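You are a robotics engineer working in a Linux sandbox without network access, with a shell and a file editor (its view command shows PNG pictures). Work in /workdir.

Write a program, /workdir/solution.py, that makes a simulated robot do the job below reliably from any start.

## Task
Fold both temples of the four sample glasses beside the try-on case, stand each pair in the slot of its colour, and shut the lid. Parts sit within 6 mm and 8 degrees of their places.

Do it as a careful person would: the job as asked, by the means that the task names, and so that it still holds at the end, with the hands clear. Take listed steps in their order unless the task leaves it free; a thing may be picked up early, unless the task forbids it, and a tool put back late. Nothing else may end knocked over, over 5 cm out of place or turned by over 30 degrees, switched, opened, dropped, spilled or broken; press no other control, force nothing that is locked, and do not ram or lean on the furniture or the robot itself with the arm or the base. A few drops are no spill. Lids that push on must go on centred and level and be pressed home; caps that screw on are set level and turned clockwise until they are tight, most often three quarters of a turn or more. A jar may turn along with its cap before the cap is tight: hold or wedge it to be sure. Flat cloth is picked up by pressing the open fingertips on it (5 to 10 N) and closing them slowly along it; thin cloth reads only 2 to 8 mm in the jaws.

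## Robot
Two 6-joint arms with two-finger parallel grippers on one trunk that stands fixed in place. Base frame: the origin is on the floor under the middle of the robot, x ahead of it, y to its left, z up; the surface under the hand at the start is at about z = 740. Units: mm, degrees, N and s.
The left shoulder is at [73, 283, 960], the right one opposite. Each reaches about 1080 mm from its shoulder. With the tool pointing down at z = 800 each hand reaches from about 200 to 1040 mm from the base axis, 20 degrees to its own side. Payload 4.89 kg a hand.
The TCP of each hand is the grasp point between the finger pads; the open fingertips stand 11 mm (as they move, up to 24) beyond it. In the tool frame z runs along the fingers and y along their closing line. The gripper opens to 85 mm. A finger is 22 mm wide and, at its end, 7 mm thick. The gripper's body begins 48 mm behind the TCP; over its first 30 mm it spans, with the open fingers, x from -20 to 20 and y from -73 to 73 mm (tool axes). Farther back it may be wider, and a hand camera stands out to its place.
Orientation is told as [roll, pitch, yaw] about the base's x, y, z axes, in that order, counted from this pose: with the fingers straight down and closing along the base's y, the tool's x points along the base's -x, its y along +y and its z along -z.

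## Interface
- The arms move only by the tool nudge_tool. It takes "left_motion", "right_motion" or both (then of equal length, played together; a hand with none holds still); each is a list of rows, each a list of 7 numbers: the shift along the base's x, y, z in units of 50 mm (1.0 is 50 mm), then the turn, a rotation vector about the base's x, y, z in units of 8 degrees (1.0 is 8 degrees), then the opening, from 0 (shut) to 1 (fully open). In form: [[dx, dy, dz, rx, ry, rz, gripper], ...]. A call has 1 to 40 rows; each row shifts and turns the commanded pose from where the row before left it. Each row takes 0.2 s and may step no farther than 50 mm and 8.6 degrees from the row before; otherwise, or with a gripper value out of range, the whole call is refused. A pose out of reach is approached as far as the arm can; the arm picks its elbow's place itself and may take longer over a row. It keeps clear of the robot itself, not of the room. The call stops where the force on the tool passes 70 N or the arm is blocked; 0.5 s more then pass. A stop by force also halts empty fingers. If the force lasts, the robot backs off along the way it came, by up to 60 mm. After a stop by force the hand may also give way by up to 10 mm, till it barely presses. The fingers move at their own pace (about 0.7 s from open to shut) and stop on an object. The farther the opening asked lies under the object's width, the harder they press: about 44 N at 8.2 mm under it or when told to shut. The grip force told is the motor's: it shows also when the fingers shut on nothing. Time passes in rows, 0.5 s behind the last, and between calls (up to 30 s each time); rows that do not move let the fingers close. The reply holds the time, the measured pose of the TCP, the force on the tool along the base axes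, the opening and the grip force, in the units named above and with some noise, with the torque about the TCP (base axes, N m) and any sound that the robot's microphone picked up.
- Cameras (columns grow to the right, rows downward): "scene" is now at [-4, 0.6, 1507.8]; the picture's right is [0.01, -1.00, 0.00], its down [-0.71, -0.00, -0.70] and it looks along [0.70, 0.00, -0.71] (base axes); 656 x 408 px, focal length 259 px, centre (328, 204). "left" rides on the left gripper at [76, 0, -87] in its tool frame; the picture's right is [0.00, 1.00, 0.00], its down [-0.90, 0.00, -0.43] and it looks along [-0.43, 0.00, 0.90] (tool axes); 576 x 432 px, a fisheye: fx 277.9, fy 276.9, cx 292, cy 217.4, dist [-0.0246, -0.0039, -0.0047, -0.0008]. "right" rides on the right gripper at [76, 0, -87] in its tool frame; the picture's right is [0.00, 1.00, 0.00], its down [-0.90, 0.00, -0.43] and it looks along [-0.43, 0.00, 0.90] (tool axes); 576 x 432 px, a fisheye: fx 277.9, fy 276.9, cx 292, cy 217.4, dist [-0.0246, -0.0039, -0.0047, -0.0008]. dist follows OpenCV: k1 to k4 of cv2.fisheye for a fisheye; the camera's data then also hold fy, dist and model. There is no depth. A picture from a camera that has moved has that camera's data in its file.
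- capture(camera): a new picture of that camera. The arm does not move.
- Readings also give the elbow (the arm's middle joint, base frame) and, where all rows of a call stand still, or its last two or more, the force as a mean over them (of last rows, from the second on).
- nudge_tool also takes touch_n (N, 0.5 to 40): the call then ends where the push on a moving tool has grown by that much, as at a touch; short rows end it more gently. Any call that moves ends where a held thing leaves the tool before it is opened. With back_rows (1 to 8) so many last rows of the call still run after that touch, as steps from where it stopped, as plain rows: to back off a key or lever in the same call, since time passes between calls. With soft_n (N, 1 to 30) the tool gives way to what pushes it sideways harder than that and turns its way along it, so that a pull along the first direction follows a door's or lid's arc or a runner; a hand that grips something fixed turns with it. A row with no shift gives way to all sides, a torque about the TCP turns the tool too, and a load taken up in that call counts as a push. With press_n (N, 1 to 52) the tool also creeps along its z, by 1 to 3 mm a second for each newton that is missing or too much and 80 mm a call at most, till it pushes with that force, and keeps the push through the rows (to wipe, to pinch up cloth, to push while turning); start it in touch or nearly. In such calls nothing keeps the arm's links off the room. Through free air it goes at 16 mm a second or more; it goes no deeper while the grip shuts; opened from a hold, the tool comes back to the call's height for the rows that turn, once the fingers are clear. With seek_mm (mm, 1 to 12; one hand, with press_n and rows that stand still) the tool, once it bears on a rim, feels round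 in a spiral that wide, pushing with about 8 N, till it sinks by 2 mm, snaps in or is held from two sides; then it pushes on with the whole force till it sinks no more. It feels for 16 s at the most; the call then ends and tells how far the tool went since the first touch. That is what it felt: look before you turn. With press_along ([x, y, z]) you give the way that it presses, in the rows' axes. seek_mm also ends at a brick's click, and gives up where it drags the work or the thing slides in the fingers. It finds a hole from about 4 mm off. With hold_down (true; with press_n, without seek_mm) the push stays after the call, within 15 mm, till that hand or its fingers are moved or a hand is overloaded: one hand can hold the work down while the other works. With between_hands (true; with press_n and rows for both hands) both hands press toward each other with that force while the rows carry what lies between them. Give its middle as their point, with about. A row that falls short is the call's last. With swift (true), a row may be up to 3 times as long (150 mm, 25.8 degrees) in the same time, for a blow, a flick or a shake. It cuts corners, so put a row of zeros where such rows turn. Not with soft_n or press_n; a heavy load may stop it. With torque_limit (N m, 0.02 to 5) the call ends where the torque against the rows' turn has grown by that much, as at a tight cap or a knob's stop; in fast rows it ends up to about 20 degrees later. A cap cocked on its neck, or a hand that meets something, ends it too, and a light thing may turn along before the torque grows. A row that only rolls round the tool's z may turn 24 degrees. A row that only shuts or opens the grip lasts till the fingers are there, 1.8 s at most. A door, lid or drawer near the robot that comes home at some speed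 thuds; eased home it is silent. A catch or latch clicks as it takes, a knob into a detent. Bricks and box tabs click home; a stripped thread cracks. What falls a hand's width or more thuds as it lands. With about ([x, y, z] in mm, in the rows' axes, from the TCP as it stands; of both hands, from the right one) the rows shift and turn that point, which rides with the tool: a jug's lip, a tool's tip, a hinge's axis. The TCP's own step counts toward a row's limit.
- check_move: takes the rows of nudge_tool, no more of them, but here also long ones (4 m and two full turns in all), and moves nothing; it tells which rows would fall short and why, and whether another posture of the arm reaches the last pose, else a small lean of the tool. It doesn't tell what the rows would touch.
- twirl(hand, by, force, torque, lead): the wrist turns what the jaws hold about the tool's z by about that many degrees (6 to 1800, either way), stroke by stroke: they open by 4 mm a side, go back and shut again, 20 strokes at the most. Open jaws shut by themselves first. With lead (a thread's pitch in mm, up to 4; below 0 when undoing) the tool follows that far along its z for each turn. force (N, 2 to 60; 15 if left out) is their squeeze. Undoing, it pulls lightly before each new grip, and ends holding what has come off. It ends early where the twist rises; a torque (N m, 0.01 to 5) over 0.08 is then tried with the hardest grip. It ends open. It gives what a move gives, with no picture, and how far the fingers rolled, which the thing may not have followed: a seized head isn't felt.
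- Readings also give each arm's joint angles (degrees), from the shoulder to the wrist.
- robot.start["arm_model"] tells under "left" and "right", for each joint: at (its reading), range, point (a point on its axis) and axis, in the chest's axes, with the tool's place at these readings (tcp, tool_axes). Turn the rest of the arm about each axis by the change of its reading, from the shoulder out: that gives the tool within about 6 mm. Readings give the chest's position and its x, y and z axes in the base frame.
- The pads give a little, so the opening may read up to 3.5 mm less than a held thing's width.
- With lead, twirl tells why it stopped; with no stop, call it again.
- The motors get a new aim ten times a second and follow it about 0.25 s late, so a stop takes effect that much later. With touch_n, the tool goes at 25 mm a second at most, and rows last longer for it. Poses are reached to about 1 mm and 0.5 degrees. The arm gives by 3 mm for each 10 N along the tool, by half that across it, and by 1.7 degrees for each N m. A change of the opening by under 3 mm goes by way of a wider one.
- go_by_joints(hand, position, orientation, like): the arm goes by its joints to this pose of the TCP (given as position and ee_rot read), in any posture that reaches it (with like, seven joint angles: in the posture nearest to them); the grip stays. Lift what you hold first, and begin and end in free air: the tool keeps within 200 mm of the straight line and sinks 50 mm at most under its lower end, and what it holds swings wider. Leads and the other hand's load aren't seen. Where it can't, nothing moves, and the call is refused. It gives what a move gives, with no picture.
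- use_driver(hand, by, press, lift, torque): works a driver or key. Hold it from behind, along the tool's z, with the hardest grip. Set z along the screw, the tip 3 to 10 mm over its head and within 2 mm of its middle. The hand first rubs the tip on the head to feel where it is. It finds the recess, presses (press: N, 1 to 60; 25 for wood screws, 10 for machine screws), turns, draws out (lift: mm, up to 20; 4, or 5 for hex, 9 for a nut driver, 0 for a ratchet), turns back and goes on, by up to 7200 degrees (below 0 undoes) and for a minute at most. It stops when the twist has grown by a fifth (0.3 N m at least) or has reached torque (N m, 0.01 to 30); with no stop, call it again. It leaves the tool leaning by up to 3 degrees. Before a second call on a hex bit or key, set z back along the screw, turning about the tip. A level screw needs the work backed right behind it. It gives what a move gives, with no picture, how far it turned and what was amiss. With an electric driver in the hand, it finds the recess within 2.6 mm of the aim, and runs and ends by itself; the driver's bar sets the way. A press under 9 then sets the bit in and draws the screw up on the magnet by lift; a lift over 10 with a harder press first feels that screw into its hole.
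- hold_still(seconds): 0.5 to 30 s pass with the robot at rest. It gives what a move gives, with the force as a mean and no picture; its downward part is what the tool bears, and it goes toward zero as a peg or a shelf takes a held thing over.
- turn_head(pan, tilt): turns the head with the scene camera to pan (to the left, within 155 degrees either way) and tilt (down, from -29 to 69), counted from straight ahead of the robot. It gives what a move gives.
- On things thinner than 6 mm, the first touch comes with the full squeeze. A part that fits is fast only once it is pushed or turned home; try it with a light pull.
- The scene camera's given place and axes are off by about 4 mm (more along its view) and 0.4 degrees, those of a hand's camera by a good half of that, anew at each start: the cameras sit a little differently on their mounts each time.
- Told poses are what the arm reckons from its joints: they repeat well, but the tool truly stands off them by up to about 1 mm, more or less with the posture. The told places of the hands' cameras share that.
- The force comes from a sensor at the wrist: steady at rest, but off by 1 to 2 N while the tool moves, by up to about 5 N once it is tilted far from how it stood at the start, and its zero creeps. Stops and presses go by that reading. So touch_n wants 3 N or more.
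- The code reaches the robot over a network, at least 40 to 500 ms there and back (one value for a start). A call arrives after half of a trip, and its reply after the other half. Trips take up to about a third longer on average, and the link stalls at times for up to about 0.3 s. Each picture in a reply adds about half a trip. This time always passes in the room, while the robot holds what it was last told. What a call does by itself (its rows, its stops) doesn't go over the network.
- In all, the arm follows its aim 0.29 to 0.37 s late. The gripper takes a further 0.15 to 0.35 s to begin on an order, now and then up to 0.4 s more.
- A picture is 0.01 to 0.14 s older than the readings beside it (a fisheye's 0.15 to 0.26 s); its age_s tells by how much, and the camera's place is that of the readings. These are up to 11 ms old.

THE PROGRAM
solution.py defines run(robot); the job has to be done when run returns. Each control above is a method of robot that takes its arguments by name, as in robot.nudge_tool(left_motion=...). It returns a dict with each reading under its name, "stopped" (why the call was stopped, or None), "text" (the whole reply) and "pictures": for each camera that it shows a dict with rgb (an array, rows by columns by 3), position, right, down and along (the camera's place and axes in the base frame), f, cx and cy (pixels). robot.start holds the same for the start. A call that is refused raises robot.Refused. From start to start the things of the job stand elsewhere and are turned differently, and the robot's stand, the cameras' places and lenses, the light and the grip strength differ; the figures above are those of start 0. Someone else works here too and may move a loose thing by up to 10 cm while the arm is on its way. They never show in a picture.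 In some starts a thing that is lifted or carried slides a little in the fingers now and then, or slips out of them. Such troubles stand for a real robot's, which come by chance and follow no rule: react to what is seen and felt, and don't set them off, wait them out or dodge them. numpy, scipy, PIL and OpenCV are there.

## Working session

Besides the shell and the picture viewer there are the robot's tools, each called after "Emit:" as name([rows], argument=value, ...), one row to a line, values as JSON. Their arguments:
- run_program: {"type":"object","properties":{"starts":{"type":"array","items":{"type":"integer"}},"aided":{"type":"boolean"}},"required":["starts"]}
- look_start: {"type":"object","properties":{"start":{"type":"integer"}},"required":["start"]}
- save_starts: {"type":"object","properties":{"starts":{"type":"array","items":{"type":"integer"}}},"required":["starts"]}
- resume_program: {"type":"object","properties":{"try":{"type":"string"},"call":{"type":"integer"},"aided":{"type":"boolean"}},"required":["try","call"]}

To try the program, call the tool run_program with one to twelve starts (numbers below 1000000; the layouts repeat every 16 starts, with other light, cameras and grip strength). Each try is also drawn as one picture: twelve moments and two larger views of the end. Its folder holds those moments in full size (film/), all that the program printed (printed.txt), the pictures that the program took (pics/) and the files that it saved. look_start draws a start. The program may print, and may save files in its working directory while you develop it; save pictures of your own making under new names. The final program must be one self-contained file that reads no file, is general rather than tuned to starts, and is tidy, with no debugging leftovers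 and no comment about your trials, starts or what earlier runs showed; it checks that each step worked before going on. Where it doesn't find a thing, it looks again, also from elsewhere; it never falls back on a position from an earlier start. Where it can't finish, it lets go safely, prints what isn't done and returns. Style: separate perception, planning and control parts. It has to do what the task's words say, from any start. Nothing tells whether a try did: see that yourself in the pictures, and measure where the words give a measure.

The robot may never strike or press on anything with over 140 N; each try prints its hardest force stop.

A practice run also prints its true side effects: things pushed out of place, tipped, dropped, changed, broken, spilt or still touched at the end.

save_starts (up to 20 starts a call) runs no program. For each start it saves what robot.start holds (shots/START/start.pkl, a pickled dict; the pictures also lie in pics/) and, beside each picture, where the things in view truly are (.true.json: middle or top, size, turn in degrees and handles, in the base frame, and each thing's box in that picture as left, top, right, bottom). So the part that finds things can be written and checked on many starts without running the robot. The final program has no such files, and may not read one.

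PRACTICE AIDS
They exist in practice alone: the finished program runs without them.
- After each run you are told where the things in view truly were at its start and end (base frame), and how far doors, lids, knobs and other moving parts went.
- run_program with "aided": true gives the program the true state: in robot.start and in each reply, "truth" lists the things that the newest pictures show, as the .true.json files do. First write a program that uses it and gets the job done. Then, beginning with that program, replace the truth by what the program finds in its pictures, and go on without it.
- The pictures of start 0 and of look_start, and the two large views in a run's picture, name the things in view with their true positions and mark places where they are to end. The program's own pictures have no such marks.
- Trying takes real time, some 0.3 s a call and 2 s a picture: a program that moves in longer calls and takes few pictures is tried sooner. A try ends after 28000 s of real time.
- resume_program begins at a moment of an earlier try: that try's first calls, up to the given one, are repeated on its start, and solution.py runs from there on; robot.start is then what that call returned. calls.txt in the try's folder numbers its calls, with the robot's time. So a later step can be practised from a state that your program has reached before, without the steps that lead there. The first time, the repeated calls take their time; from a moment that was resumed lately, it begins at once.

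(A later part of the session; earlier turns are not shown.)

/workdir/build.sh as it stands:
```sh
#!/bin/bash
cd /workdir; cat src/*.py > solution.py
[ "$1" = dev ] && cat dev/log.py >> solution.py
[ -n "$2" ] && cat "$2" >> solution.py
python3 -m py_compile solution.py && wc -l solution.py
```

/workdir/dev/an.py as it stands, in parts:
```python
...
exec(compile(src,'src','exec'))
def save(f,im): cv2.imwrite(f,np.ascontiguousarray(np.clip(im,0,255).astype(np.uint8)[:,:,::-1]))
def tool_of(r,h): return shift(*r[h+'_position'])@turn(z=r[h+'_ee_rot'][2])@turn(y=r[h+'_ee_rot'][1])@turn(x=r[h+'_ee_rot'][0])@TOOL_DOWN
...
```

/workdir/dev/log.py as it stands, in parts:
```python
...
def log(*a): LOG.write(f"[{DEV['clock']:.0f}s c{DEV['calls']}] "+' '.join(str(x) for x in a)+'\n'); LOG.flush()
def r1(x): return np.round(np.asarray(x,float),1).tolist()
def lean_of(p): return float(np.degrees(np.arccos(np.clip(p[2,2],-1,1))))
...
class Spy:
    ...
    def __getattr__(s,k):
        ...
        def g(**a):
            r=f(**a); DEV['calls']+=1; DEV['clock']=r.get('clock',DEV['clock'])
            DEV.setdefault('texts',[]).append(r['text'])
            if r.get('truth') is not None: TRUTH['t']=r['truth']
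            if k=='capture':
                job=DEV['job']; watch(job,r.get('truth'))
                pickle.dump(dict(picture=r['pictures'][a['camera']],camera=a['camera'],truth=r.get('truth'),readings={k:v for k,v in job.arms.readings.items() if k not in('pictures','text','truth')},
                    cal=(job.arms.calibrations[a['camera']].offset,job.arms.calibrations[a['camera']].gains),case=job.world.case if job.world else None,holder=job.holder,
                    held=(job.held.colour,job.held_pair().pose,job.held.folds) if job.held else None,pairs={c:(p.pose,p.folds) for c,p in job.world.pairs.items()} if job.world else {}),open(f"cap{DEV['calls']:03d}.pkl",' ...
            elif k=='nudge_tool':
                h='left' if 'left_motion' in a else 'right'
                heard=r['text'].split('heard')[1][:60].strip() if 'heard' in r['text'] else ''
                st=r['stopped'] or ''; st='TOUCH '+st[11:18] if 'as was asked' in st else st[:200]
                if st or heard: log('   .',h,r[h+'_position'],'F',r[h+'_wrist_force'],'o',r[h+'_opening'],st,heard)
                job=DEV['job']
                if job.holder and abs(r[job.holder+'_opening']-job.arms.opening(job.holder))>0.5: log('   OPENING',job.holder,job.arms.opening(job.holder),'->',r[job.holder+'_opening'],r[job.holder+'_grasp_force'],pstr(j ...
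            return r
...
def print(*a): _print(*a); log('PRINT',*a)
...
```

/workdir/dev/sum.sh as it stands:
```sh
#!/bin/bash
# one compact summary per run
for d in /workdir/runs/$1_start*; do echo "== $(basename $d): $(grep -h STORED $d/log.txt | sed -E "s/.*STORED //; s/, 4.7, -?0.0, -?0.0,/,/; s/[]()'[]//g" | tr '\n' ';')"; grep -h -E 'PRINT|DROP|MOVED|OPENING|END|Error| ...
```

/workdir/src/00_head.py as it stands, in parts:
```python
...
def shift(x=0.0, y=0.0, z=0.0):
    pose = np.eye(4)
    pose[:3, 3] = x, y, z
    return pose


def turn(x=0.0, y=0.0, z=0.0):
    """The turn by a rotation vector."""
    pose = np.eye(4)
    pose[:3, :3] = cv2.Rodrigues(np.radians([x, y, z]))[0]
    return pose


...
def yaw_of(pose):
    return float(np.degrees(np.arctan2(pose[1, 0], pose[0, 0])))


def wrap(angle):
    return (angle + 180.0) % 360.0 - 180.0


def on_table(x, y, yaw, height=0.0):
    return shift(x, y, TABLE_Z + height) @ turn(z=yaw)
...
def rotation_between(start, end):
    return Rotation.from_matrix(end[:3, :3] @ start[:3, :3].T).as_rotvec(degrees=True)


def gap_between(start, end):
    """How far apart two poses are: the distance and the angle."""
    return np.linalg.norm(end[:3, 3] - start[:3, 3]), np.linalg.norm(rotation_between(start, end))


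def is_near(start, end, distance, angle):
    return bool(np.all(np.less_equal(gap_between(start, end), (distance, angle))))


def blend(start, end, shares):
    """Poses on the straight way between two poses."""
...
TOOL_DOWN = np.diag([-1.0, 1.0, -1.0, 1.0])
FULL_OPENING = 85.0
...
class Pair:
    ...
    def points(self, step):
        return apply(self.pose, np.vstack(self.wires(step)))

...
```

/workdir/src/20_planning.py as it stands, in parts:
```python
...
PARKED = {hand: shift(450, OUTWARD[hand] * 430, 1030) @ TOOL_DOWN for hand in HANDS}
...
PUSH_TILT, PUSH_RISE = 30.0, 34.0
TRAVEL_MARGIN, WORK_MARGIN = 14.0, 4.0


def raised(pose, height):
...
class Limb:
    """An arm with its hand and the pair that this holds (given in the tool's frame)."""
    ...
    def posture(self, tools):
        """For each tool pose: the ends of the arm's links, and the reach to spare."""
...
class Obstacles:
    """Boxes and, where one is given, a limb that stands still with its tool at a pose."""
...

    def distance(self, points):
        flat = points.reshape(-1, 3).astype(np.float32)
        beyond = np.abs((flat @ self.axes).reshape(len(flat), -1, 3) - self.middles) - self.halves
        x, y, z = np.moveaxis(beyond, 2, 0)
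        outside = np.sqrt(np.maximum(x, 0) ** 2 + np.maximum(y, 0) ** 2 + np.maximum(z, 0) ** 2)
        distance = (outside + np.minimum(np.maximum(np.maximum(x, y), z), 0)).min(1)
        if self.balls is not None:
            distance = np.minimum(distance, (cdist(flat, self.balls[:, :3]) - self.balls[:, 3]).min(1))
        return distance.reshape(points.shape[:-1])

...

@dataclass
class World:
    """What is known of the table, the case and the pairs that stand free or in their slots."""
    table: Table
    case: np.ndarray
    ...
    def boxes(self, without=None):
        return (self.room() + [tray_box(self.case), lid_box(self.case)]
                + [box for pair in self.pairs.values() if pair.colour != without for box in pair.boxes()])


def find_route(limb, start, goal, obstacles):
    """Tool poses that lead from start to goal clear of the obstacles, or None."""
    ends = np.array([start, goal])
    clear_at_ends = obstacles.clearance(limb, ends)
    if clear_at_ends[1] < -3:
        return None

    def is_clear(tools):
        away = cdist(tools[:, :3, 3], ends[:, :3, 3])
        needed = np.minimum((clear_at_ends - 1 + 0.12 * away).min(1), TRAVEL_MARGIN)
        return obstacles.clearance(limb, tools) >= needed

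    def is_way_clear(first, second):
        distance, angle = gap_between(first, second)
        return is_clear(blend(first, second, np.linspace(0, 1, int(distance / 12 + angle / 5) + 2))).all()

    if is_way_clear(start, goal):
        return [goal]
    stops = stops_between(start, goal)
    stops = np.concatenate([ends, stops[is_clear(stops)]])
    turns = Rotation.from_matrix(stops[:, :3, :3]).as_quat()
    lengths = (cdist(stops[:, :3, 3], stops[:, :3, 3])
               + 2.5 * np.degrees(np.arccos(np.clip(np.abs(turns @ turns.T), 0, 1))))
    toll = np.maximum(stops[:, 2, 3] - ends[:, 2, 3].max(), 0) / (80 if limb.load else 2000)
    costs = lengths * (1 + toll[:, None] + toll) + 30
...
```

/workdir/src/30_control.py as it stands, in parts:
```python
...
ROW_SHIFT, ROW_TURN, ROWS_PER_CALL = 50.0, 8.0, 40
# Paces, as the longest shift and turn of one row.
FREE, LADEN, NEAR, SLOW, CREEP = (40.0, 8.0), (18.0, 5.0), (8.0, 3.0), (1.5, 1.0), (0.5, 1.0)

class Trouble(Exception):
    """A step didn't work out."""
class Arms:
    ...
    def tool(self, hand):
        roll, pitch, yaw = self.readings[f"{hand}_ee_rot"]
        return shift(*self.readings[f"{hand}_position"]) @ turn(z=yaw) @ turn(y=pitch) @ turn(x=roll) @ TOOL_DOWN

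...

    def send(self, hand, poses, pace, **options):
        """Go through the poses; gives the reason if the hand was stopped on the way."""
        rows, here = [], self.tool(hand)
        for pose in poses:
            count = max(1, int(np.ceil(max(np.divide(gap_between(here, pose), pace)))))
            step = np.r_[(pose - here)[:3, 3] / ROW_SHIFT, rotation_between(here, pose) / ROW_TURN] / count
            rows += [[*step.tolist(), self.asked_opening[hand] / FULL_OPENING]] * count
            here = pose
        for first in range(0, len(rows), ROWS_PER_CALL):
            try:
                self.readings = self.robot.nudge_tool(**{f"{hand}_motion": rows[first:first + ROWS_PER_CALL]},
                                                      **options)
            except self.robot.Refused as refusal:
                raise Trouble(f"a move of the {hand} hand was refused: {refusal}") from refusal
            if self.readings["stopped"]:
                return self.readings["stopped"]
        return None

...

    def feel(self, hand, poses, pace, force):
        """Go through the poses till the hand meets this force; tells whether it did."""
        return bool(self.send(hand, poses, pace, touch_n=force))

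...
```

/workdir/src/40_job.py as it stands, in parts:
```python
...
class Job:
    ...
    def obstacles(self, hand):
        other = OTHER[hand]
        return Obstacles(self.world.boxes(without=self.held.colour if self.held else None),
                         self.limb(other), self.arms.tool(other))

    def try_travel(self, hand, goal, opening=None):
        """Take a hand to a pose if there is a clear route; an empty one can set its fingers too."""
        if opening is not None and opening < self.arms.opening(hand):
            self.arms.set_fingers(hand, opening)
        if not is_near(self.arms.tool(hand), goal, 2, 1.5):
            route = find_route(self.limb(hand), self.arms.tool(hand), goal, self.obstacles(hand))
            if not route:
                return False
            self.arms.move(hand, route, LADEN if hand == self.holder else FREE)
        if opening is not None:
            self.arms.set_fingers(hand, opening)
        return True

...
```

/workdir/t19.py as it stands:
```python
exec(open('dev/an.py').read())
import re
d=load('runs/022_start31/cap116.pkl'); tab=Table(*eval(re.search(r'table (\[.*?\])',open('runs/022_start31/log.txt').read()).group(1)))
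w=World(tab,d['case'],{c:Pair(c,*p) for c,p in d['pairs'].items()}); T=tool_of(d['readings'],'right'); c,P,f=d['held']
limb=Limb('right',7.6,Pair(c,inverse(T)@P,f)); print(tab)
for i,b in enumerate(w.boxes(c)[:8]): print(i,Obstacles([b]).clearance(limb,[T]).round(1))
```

Emit:
run_program(starts=[31], aided=true)

```text
start 31: the program ran to its end; ended at 1 s after 5 calls; force stops 0; side effects: none; picture: runs/023_start31/film.png
truly, at the start (base frame, mm): try-on case middle [705.0, -73.0, 753.0], turned -86.0 degrees; sample glasses middle [863.0, -336.0, 758.0], turned -150.0 degrees; sample glasses middle [645.0, 120.0, 758.0], turned -37.0 degrees; sample glasses middle [673.0, -255.0, 758.0], turned 163.0 degrees; sample glasses middle [911.0, 88.0, 758.0], turned 11.0 degrees; yellow left temple middle [631.0, 219.0, 747.0], turned to -0.0 degrees (shut 0.0, open 89.0); yellow right temple middle [743.0, 136.0, 747.0], turned to -0.0 degrees (shut 0.0, open 89.0); purple left temple middle [829.0, 146.0, 747.0], turned to 0.0 degrees (shut 0.0, open 89.0); thumb nut middle [627.0, 385.0, 747.0], turned -90.0 degrees; try-on case lid middle [847.0, -62.0, 842.0], turned to 112.0 degrees (shut 0.0, open 112.0); teal right temple middle [585.0, -303.0, 747.0], turned to 0.0 degrees (shut 0.0, open 89.0); eye shade middle [797.0, 400.0, 747.0], turned -90.0 degrees; teal left temple middle [719.0, -344.0, 747.0], turned to 0.0 degrees (shut 0.0, open 89.0); edging block middle [613.0, -500.0, 756.0], turned -90.0 degrees; edging block middle [658.0, -500.0, 756.0], turned -90.0 degrees; telescope bridge middle [664.0, 465.0, 753.0], turned -90.0 degrees
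truly, at the end (base frame, mm): try-on case middle [705.0, -73.0, 753.0], turned -86.0 degrees; sample glasses middle [863.0, -336.0, 758.0], turned -150.0 degrees; sample glasses middle [645.0, 120.0, 758.0], turned -37.0 degrees; sample glasses middle [673.0, -255.0, 758.0], turned 163.0 degrees; sample glasses middle [911.0, 88.0, 758.0], turned 11.0 degrees; yellow left temple middle [631.0, 219.0, 747.0], turned to -0.0 degrees (shut 0.0, open 89.0); yellow right temple middle [743.0, 136.0, 747.0], turned to -0.0 degrees (shut 0.0, open 89.0); purple left temple middle [829.0, 146.0, 747.0], turned to 0.0 degrees (shut 0.0, open 89.0); thumb nut middle [627.0, 385.0, 747.0], turned -90.0 degrees; try-on case lid middle [847.0, -62.0, 842.0], turned to 112.0 degrees (shut 0.0, open 112.0); teal right temple middle [585.0, -303.0, 747.0], turned to 0.0 degrees (shut 0.0, open 89.0); eye shade middle [797.0, 400.0, 747.0], turned -90.0 degrees; teal left temple middle [719.0, -344.0, 747.0], turned to 0.0 degrees (shut 0.0, open 89.0); edging block middle [613.0, -500.0, 756.0], turned -90.0 degrees; edging block middle [658.0, -500.0, 756.0], turned -90.0 degrees; telescope bridge middle [664.0, 465.0, 753.0], turned -90.0 degrees
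truly, parts that move: yellow left temple turns from 0 (shut) to 89 (open) degrees: -0 at the start, -0 to -0 on the way, -0 at the end; yellow right temple turns from 0 (shut) to 89 (open) degrees: -0 at the start, -0 to -0 on the way, -0 at the end; purple left temple turns from 0 (shut) to 89 (open) degrees: 0 at the start, 0 to 0 on the way, 0 at the end; try-on case lid turns from 0 (shut) to 112 (open) degrees: 112 at the start, 112 to 112 on the way, 112 at the end; teal right temple turns from 0 (shut) to 89 (open) degrees: 0 at the start, 0 to 0 on the way, 0 at the end; teal left temple turns from 0 (shut) to 89 (open) degrees: 0 at the start, 0 to 0 on the way, 0 at the end
{'stopped': 'None', 'every row is in reach': '', 'pictures': '{}'} 21 0.31
TEXT every row is in reach
{'stopped': 'None', 'right hand would fall short': 'row 2, 3 (row 2: joint 6 at its end (1 is at the shoulder); short by 2.0 mm and 70.0 degrees; another posture of the arm reaches the last pose)', 'pictures': '{}'} 172 0.41
TEXT right hand would fall short: row 2, 3 (row 2: joint 6 at its end (1 is at the shoulder); short by 2.0 mm and 70.0 degrees; another posture of the arm reaches the last pose)
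{'stopped': 'None', 'right hand would fall short': 'row 1, 2 (row 1: joint 3 at its end (1 is at the shoulder); short by 402.0 mm and 0.0 degrees; another posture of the arm reaches the last pose)', 'pictures': '{}'} 173 0.38
TEXT right hand would fall short: row 1, 2 (row 1: joint 3 at its end (1 is at the shoulder); short by 402.0 mm and 0.0 degrees; another posture of the arm reaches the last pose)
{'stopped': 'None', 'right hand would fall short': 'row 1 (row 1: the arm would meet the other arm; short by 57.0 mm and 0.0 degrees; no clear posture reaches the last pose from here; it does with the tool turned by [30.0, 0.0, 0.0] degrees about the base axes)', 'pictures': '{}'} 238 0.42
TEXT right hand would fall short: row 1 (row 1: the arm would meet the other arm; short by 57.0 mm and 0.0 degrees; no clear posture reaches the last pose from here; it does with the tool turned by [30.0, 0.0, 0.0] degrees about the base axes)
{'stopped': 'None', 'every row is in reach': '', 'pictures': '{}'} 21 0.27
TEXT every row is in reach
```

```bash
cd /workdir && ./build.sh; cat runs/023_start31/calls.txt
```

```text
1638 solution.py
1 0.1 s check_move
2 0.2 s check_move
3 0.3 s check_move
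4 0.5 s check_move
5 0.6 s check_move
```

```bash
cd /workdir && python3 - <<'EOF'
def sub(f,a,b):
    s=open(f).read(); assert s.count(a)==1,(f,a,s.count(a)); open(f,'w').write(s.replace(a,b))
def between(f,a,b,new):
    s=open(f).read(); i=s.index(a); j=s.index(b,i); open(f,'w').write(s[:i]+new+s[j:])
f='src/20_planning.py'
between(f,"    def distance(self, points):","\n\n@dataclass\nclass World",'''    def distances(self, points):
        """From each point to each obstacle."""
        flat = points.reshape(-1, 3).astype(np.float32)
        beyond = np.abs((flat @ self.axes).reshape(len(flat), -1, 3) - self.middles) - self.halves
        x, y, z = np.moveaxis(beyond, 2, 0)
        outside = np.sqrt(np.maximum(x, 0) ** 2 + np.maximum(y, 0) ** 2 + np.maximum(z, 0) ** 2)
        distances = outside + np.minimum(np.maximum(np.maximum(x, y), z), 0)
        if self.balls is not None:
            distances = np.c_[distances, (cdist(flat, self.balls[:, :3]) - self.balls[:, 3]).min(1)]
        return distances.reshape(*points.shape[:-1], -1)

    def distance(self, points):
        return self.distances(points).min(-1)

    def gaps(self, limb, tools):
        """For each tool pose: how far each ball of the limb is from each obstacle, and the reach to spare."""
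        tools = np.asarray(tools)
        balls = limb.balls(tools)
        gaps = self.distances(balls[..., :3]) - balls[..., 3:]
        return np.c_[gaps.reshape(len(tools), -1), limb.posture(tools)[1]]

    def clearance(self, limb, tools):
        return self.gaps(limb, tools).min(1)
''')
between(f,"    clear_at_ends = obstacles.clearance(limb, ends)","    if is_way_clear(start, goal):",'''    gaps_at_ends = obstacles.gaps(limb, ends)
    tightest = gaps_at_ends.min(1)
    if tightest[1] < -3:
        return None

    def is_clear(tools):
        """The margin shrinks toward a tight end, and near an end no gap has to be wider than it is there."""
        away = cdist(tools[:, :3, 3], ends[:, :3, 3])
        margin = np.minimum((np.maximum(tightest, WORK_MARGIN) - 1 + 0.12 * away).min(1), TRAVEL_MARGIN)
        as_at_ends = (gaps_at_ends - 1 + 0.12 * np.maximum(away - 50, 0)[..., None]).min(1)
        return (obstacles.gaps(limb, tools) >= np.minimum(margin[:, None], as_at_ends)).all(1)

    def is_way_clear(first, second):
        distance, angle = gap_between(first, second)
        shares = np.linspace(0, 1, int(distance / 12 + angle / 5) + 2)
        return angle < LONGEST_TURN and is_clear(blend(first, second, shares)).all()

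''')
sub(f,"TRAVEL_MARGIN, WORK_MARGIN = 14.0, 4.0\n","TRAVEL_MARGIN, WORK_MARGIN = 14.0, 4.0\nLONGEST_TURN = 170.0                            # short of a half turn, which could go either way\n")
f='src/30_control.py'
between(f,"    def send(self, hand, poses, pace, **options):","    def feel(",'''    def motion(self, hand, poses):
        """The rows that step from where a hand is through the poses, as an argument for the robot."""
        poses = [self.tool(hand), *poses]
        rows = [np.r_[(end - start)[:3, 3] / ROW_SHIFT, rotation_between(start, end) / ROW_TURN,
                      self.asked_opening[hand] / FULL_OPENING] for start, end in zip(poses, poses[1:])]
        return {f"{hand}_motion": np.array(rows).tolist()}

    def can_follow(self, hand, poses):
        """Whether the arm can go through the poses, by the robot's own reckoning."""
        try:
            return "fall short" not in self.robot.check_move(**self.motion(hand, poses))["text"]
        except self.robot.Refused:
            return False

    def send(self, hand, poses, pace, **options):
        """Go through the poses; gives the reason if the hand was stopped on the way."""
        steps = []
        for start, end in zip([self.tool(hand), *poses], poses):
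            count = max(1, int(np.ceil(max(np.divide(gap_between(start, end), pace)))))
            steps += list(blend(start, end, np.arange(1, count + 1) / count))
        for first in range(0, len(steps), ROWS_PER_CALL):
            part = steps[first:first + ROWS_PER_CALL]
            try:
                self.readings = self.robot.nudge_tool(**self.motion(hand, part), **options)
            except self.robot.Refused as refusal:
                raise Trouble(f"a move of the {hand} hand was refused: {refusal}") from refusal
            if self.readings["stopped"]:
                return self.readings["stopped"]
            if not is_near(self.tool(hand), part[-1], 6, 4):
                raise Trouble(f"the {hand} hand fell short of its aim")
        return None

    def move(self, hand, poses, pace):
        """Go through the poses, coming to rest at each."""
        stopped = self.send(hand, [pose for pose in poses for _ in range(2)], pace)
        if stopped:
            raise Trouble(f"the {hand} hand was stopped: {stopped}")

''')
sub(f,"FREE, LADEN, NEAR, SLOW, CREEP = (40.0, 8.0),","FREE, LADEN, NEAR, SLOW, CREEP = (40.0, 7.5),")
sub('src/40_job.py',"            if not route:\n","            if not route or not self.arms.can_follow(hand, route):\n")
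sub('src/00_head.py','''def wrap(angle):
    return (angle + 180.0) % 360.0 - 180.0


''','')
sub('dev/log.py',"def r1(x)","def wrap(a): return (a+180)%360-180\ndef r1(x)")
sub('dev/log.py',"            elif k=='nudge_tool':\n","            elif k=='check_move' and 'every row' not in r['text']: log('VETO',r['text'][:300])\n            elif k=='nudge_tool':\n                if 'out of reach' in r['text']: log('VETO-nudge',r['text'].split('out of reach')[1][:200].split('\\n')[0])\n")
sub('dev/an.py',"def save(f,im)","def wrap(a): return (a+180)%360-180\ndef save(f,im)")
EOF
sed -i "s/PRINT|DROP/PRINT|VETO|DROP/" dev/sum.sh; cat plantest.py; cat >> t19.py <<'EOF'
ob=Obstacles(w.boxes(c),Limb('left'),PARKED['left']); goal=shift(679.6,68,813.3)@turn(29.7,-2.4,168.2)@TOOL_DOWN
t=time.time(); R=find_route(limb,T,goal,ob); print(time.time()-t)
for p in R or []: print(p[:3,3].round(),round(yaw_of(p@TOOL_DOWN)),limb.posture(p[None])[1].round())
EOF
python3 t19.py | tail -8
```

```text
import sys,glob,pickle,time,json
src=''.join(open(f).read() for f in sorted(glob.glob('src/[012]*.py')))
exec(compile(src,'src','exec'))
def world_of(s):
    st=pickle.load(open(f'shots/{s}/start.pkl','rb')); T=json.load(open(f'shots/{s}/pics/000_scene.true.json'))['things']
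    c=[t for t in T if t['name']=='try-on case'][0]; case=on_table(*c['centre'][:2],c['yaw']+90)
    sv=View(st['pictures']['scene']); sv=View(st['pictures']['scene'],Calibration((0,0,0),colour_gains([sv],case)))
    t=measure_table([sv],case); front=round((t.front+15)/50)*50
    table=Table(front-5,front+555,max(t.right,case[1,3]-420),min(t.left,case[1,3]+440))
    G=[t for t in T if t['name']=='sample glasses']
    pairs={col:Pair(col,on_table(*g['centre'][:2],g['yaw'])) for col,g in zip(('red','yellow','teal','purple'),G)}
    return World(table,case,pairs)
def describe(c,p): return f"{c:6} {p.hand:5} grip{p.grip.tool[:3,3].round()} h{yaw_of(p.grip.tool@TOOL_DOWN):4.0f} st {p.station[:3,3].round()} yaw {yaw_of(p.station):5.0f} push {p.push.heading if p.push else 0:4.0f} cost {p.cost:5.0f}"
def play(w,verbose=True):
    todo=list(COLOURS); shifts=0
    while todo and shifts<6:
        t0=time.time(); plan=None
        order=sorted(todo,key=lambda c:w.pairs[c].pose[0,3])
        for f in (plan_storing,plan_shifting):
          for c in order:
            plan=f(w,w.pairs[c])
            if plan: break
          if plan: break
        if not plan: print('   NO PLAN',todo); return
        pair=w.pairs[c]; G=plan.grip.tool; h=plan.hand
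        r=find_route(carrying(h,pair,plan.grip),raised(pair.pose@G,LIFT_HEIGHT),plan.station@G,obstacles_for(h,w,c))
        if verbose or not plan.push: print('  ',describe(c,plan),f'{time.time()-t0:.1f}s carry top',int(max((q@inverse(G))[2,3] for q in r)-740))
        if plan.push:
            w.pairs[c]=Pair(c,plan.grip.seat(w.case,c),(89,85)); todo.remove(c)
        else: w.pairs[c]=replace(pair,pose=raised(plan.station,-LIFT_HEIGHT)); shifts+=1
if __name__=='__main__':
  for s in map(int,sys.argv[1:]):
    w=world_of(s); print(s,np.array(w.table),w.case[:2,3],round(yaw_of(w.case))); play(w)
5 [127.5]
6 [127.5]
7 [127.5]
1.7430541515350342
[ 675. -197.  836.] 0 [162.]
[ 578. -193.  885.] 112 [60.]
[641.  47. 842.] 147 [46.]
[680.  68. 813.] 171 [24.]
```

```bash
cd /workdir && sed -i 's/(40.0, 7.5)/(40.0, 7.0)/' src/30_control.py && (timeout 550 python3 plantest.py 0 1 2 3 4 5 6 7 > /tmp/pa.txt 2>&1 &  timeout 550 python3 plantest.py 8 9 10 11 12 13 14 15 > /tmp/pb.txt 2>&1; wait); cat /tmp/pa.txt /tmp/pb.txt | awk '/^[0-9]/{printf "\n%s:",$1;next}{printf " %s/%s/%s/top%s%s",substr($1,1,1),substr($2,1,1),$(NF-3),$NF,($0~/push    0/?"(shift)":"")}'; echo; grep -h -E 'NO PLAN|Error' /tmp/pa.txt /tmp/pb.txt; ./build.sh dev
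```

```text
0: t/r/0.5s/top24 y/l/0.8s/top24 r/l/1.9s/top24 p/l/9.7s/top79
1: y/l/2.9s/top44 t/r/0.8s/top44 r/r/1.1s/top24 p/l/4.7s/top86(shift) p/r/4.7s/top24
2: t/l/1.7s/top64 y/r/1.3s/top28 p/r/1.4s/top24 r/r/5.6s/top111
3: y/l/0.9s/top44 t/r/0.5s/top24 r/r/1.9s/top69 p/l/2.4s/top61
4: y/l/0.5s/top24 t/r/0.9s/top40 p/l/3.0s/top32(shift) p/l/1.5s/top24 r/r/13.6s/top101(shift) r/r/4.3s/top73
5: y/l/0.6s/top24 t/r/0.5s/top35 r/r/0.4s/top29 p/l/1.3s/top40
6: y/r/1.0s/top64 t/r/0.5s/top24 r/r/2.5s/top44(shift) r/r/1.1s/top24 p/l/2.4s/top37(shift) p/l/3.1s/top47
7: y/l/0.5s/top24 t/r/0.4s/top44 p/l/0.9s/top24 r/r/2.2s/top37(shift) r/r/2.9s/top44
8: y/l/0.5s/top24 t/r/1.0s/top50 p/l/2.3s/top25 r/l/2.1s/top24
9: y/l/1.1s/top24 t/r/1.1s/top44 p/l/1.3s/top30 r/r/2.0s/top28
10: t/l/0.9s/top24 y/l/0.5s/top24 r/r/2.3s/top24 p/r/1.6s/top24
11: y/l/0.8s/top24 t/r/0.8s/top24 r/r/1.2s/top24 p/l/1.8s/top39
12: y/l/0.8s/top24 t/r/2.3s/top24 r/r/5.6s/top79 p/l/2.3s/top44
13: y/r/1.2s/top24 t/r/1.0s/top24 r/l/2.1s/top30 p/l/4.2s/top32(shift) p/r/3.2s/top24
14: y/l/0.7s/top28 t/r/1.1s/top35 p/r/1.5s/top24 r/r/2.3s/top28
15: y/l/0.6s/top24 t/r/3.7s/top40 r/r/5.3s/top79 p/l/1.7s/top29(shift) p/l/1.3s/top24
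1774 solution.py
```

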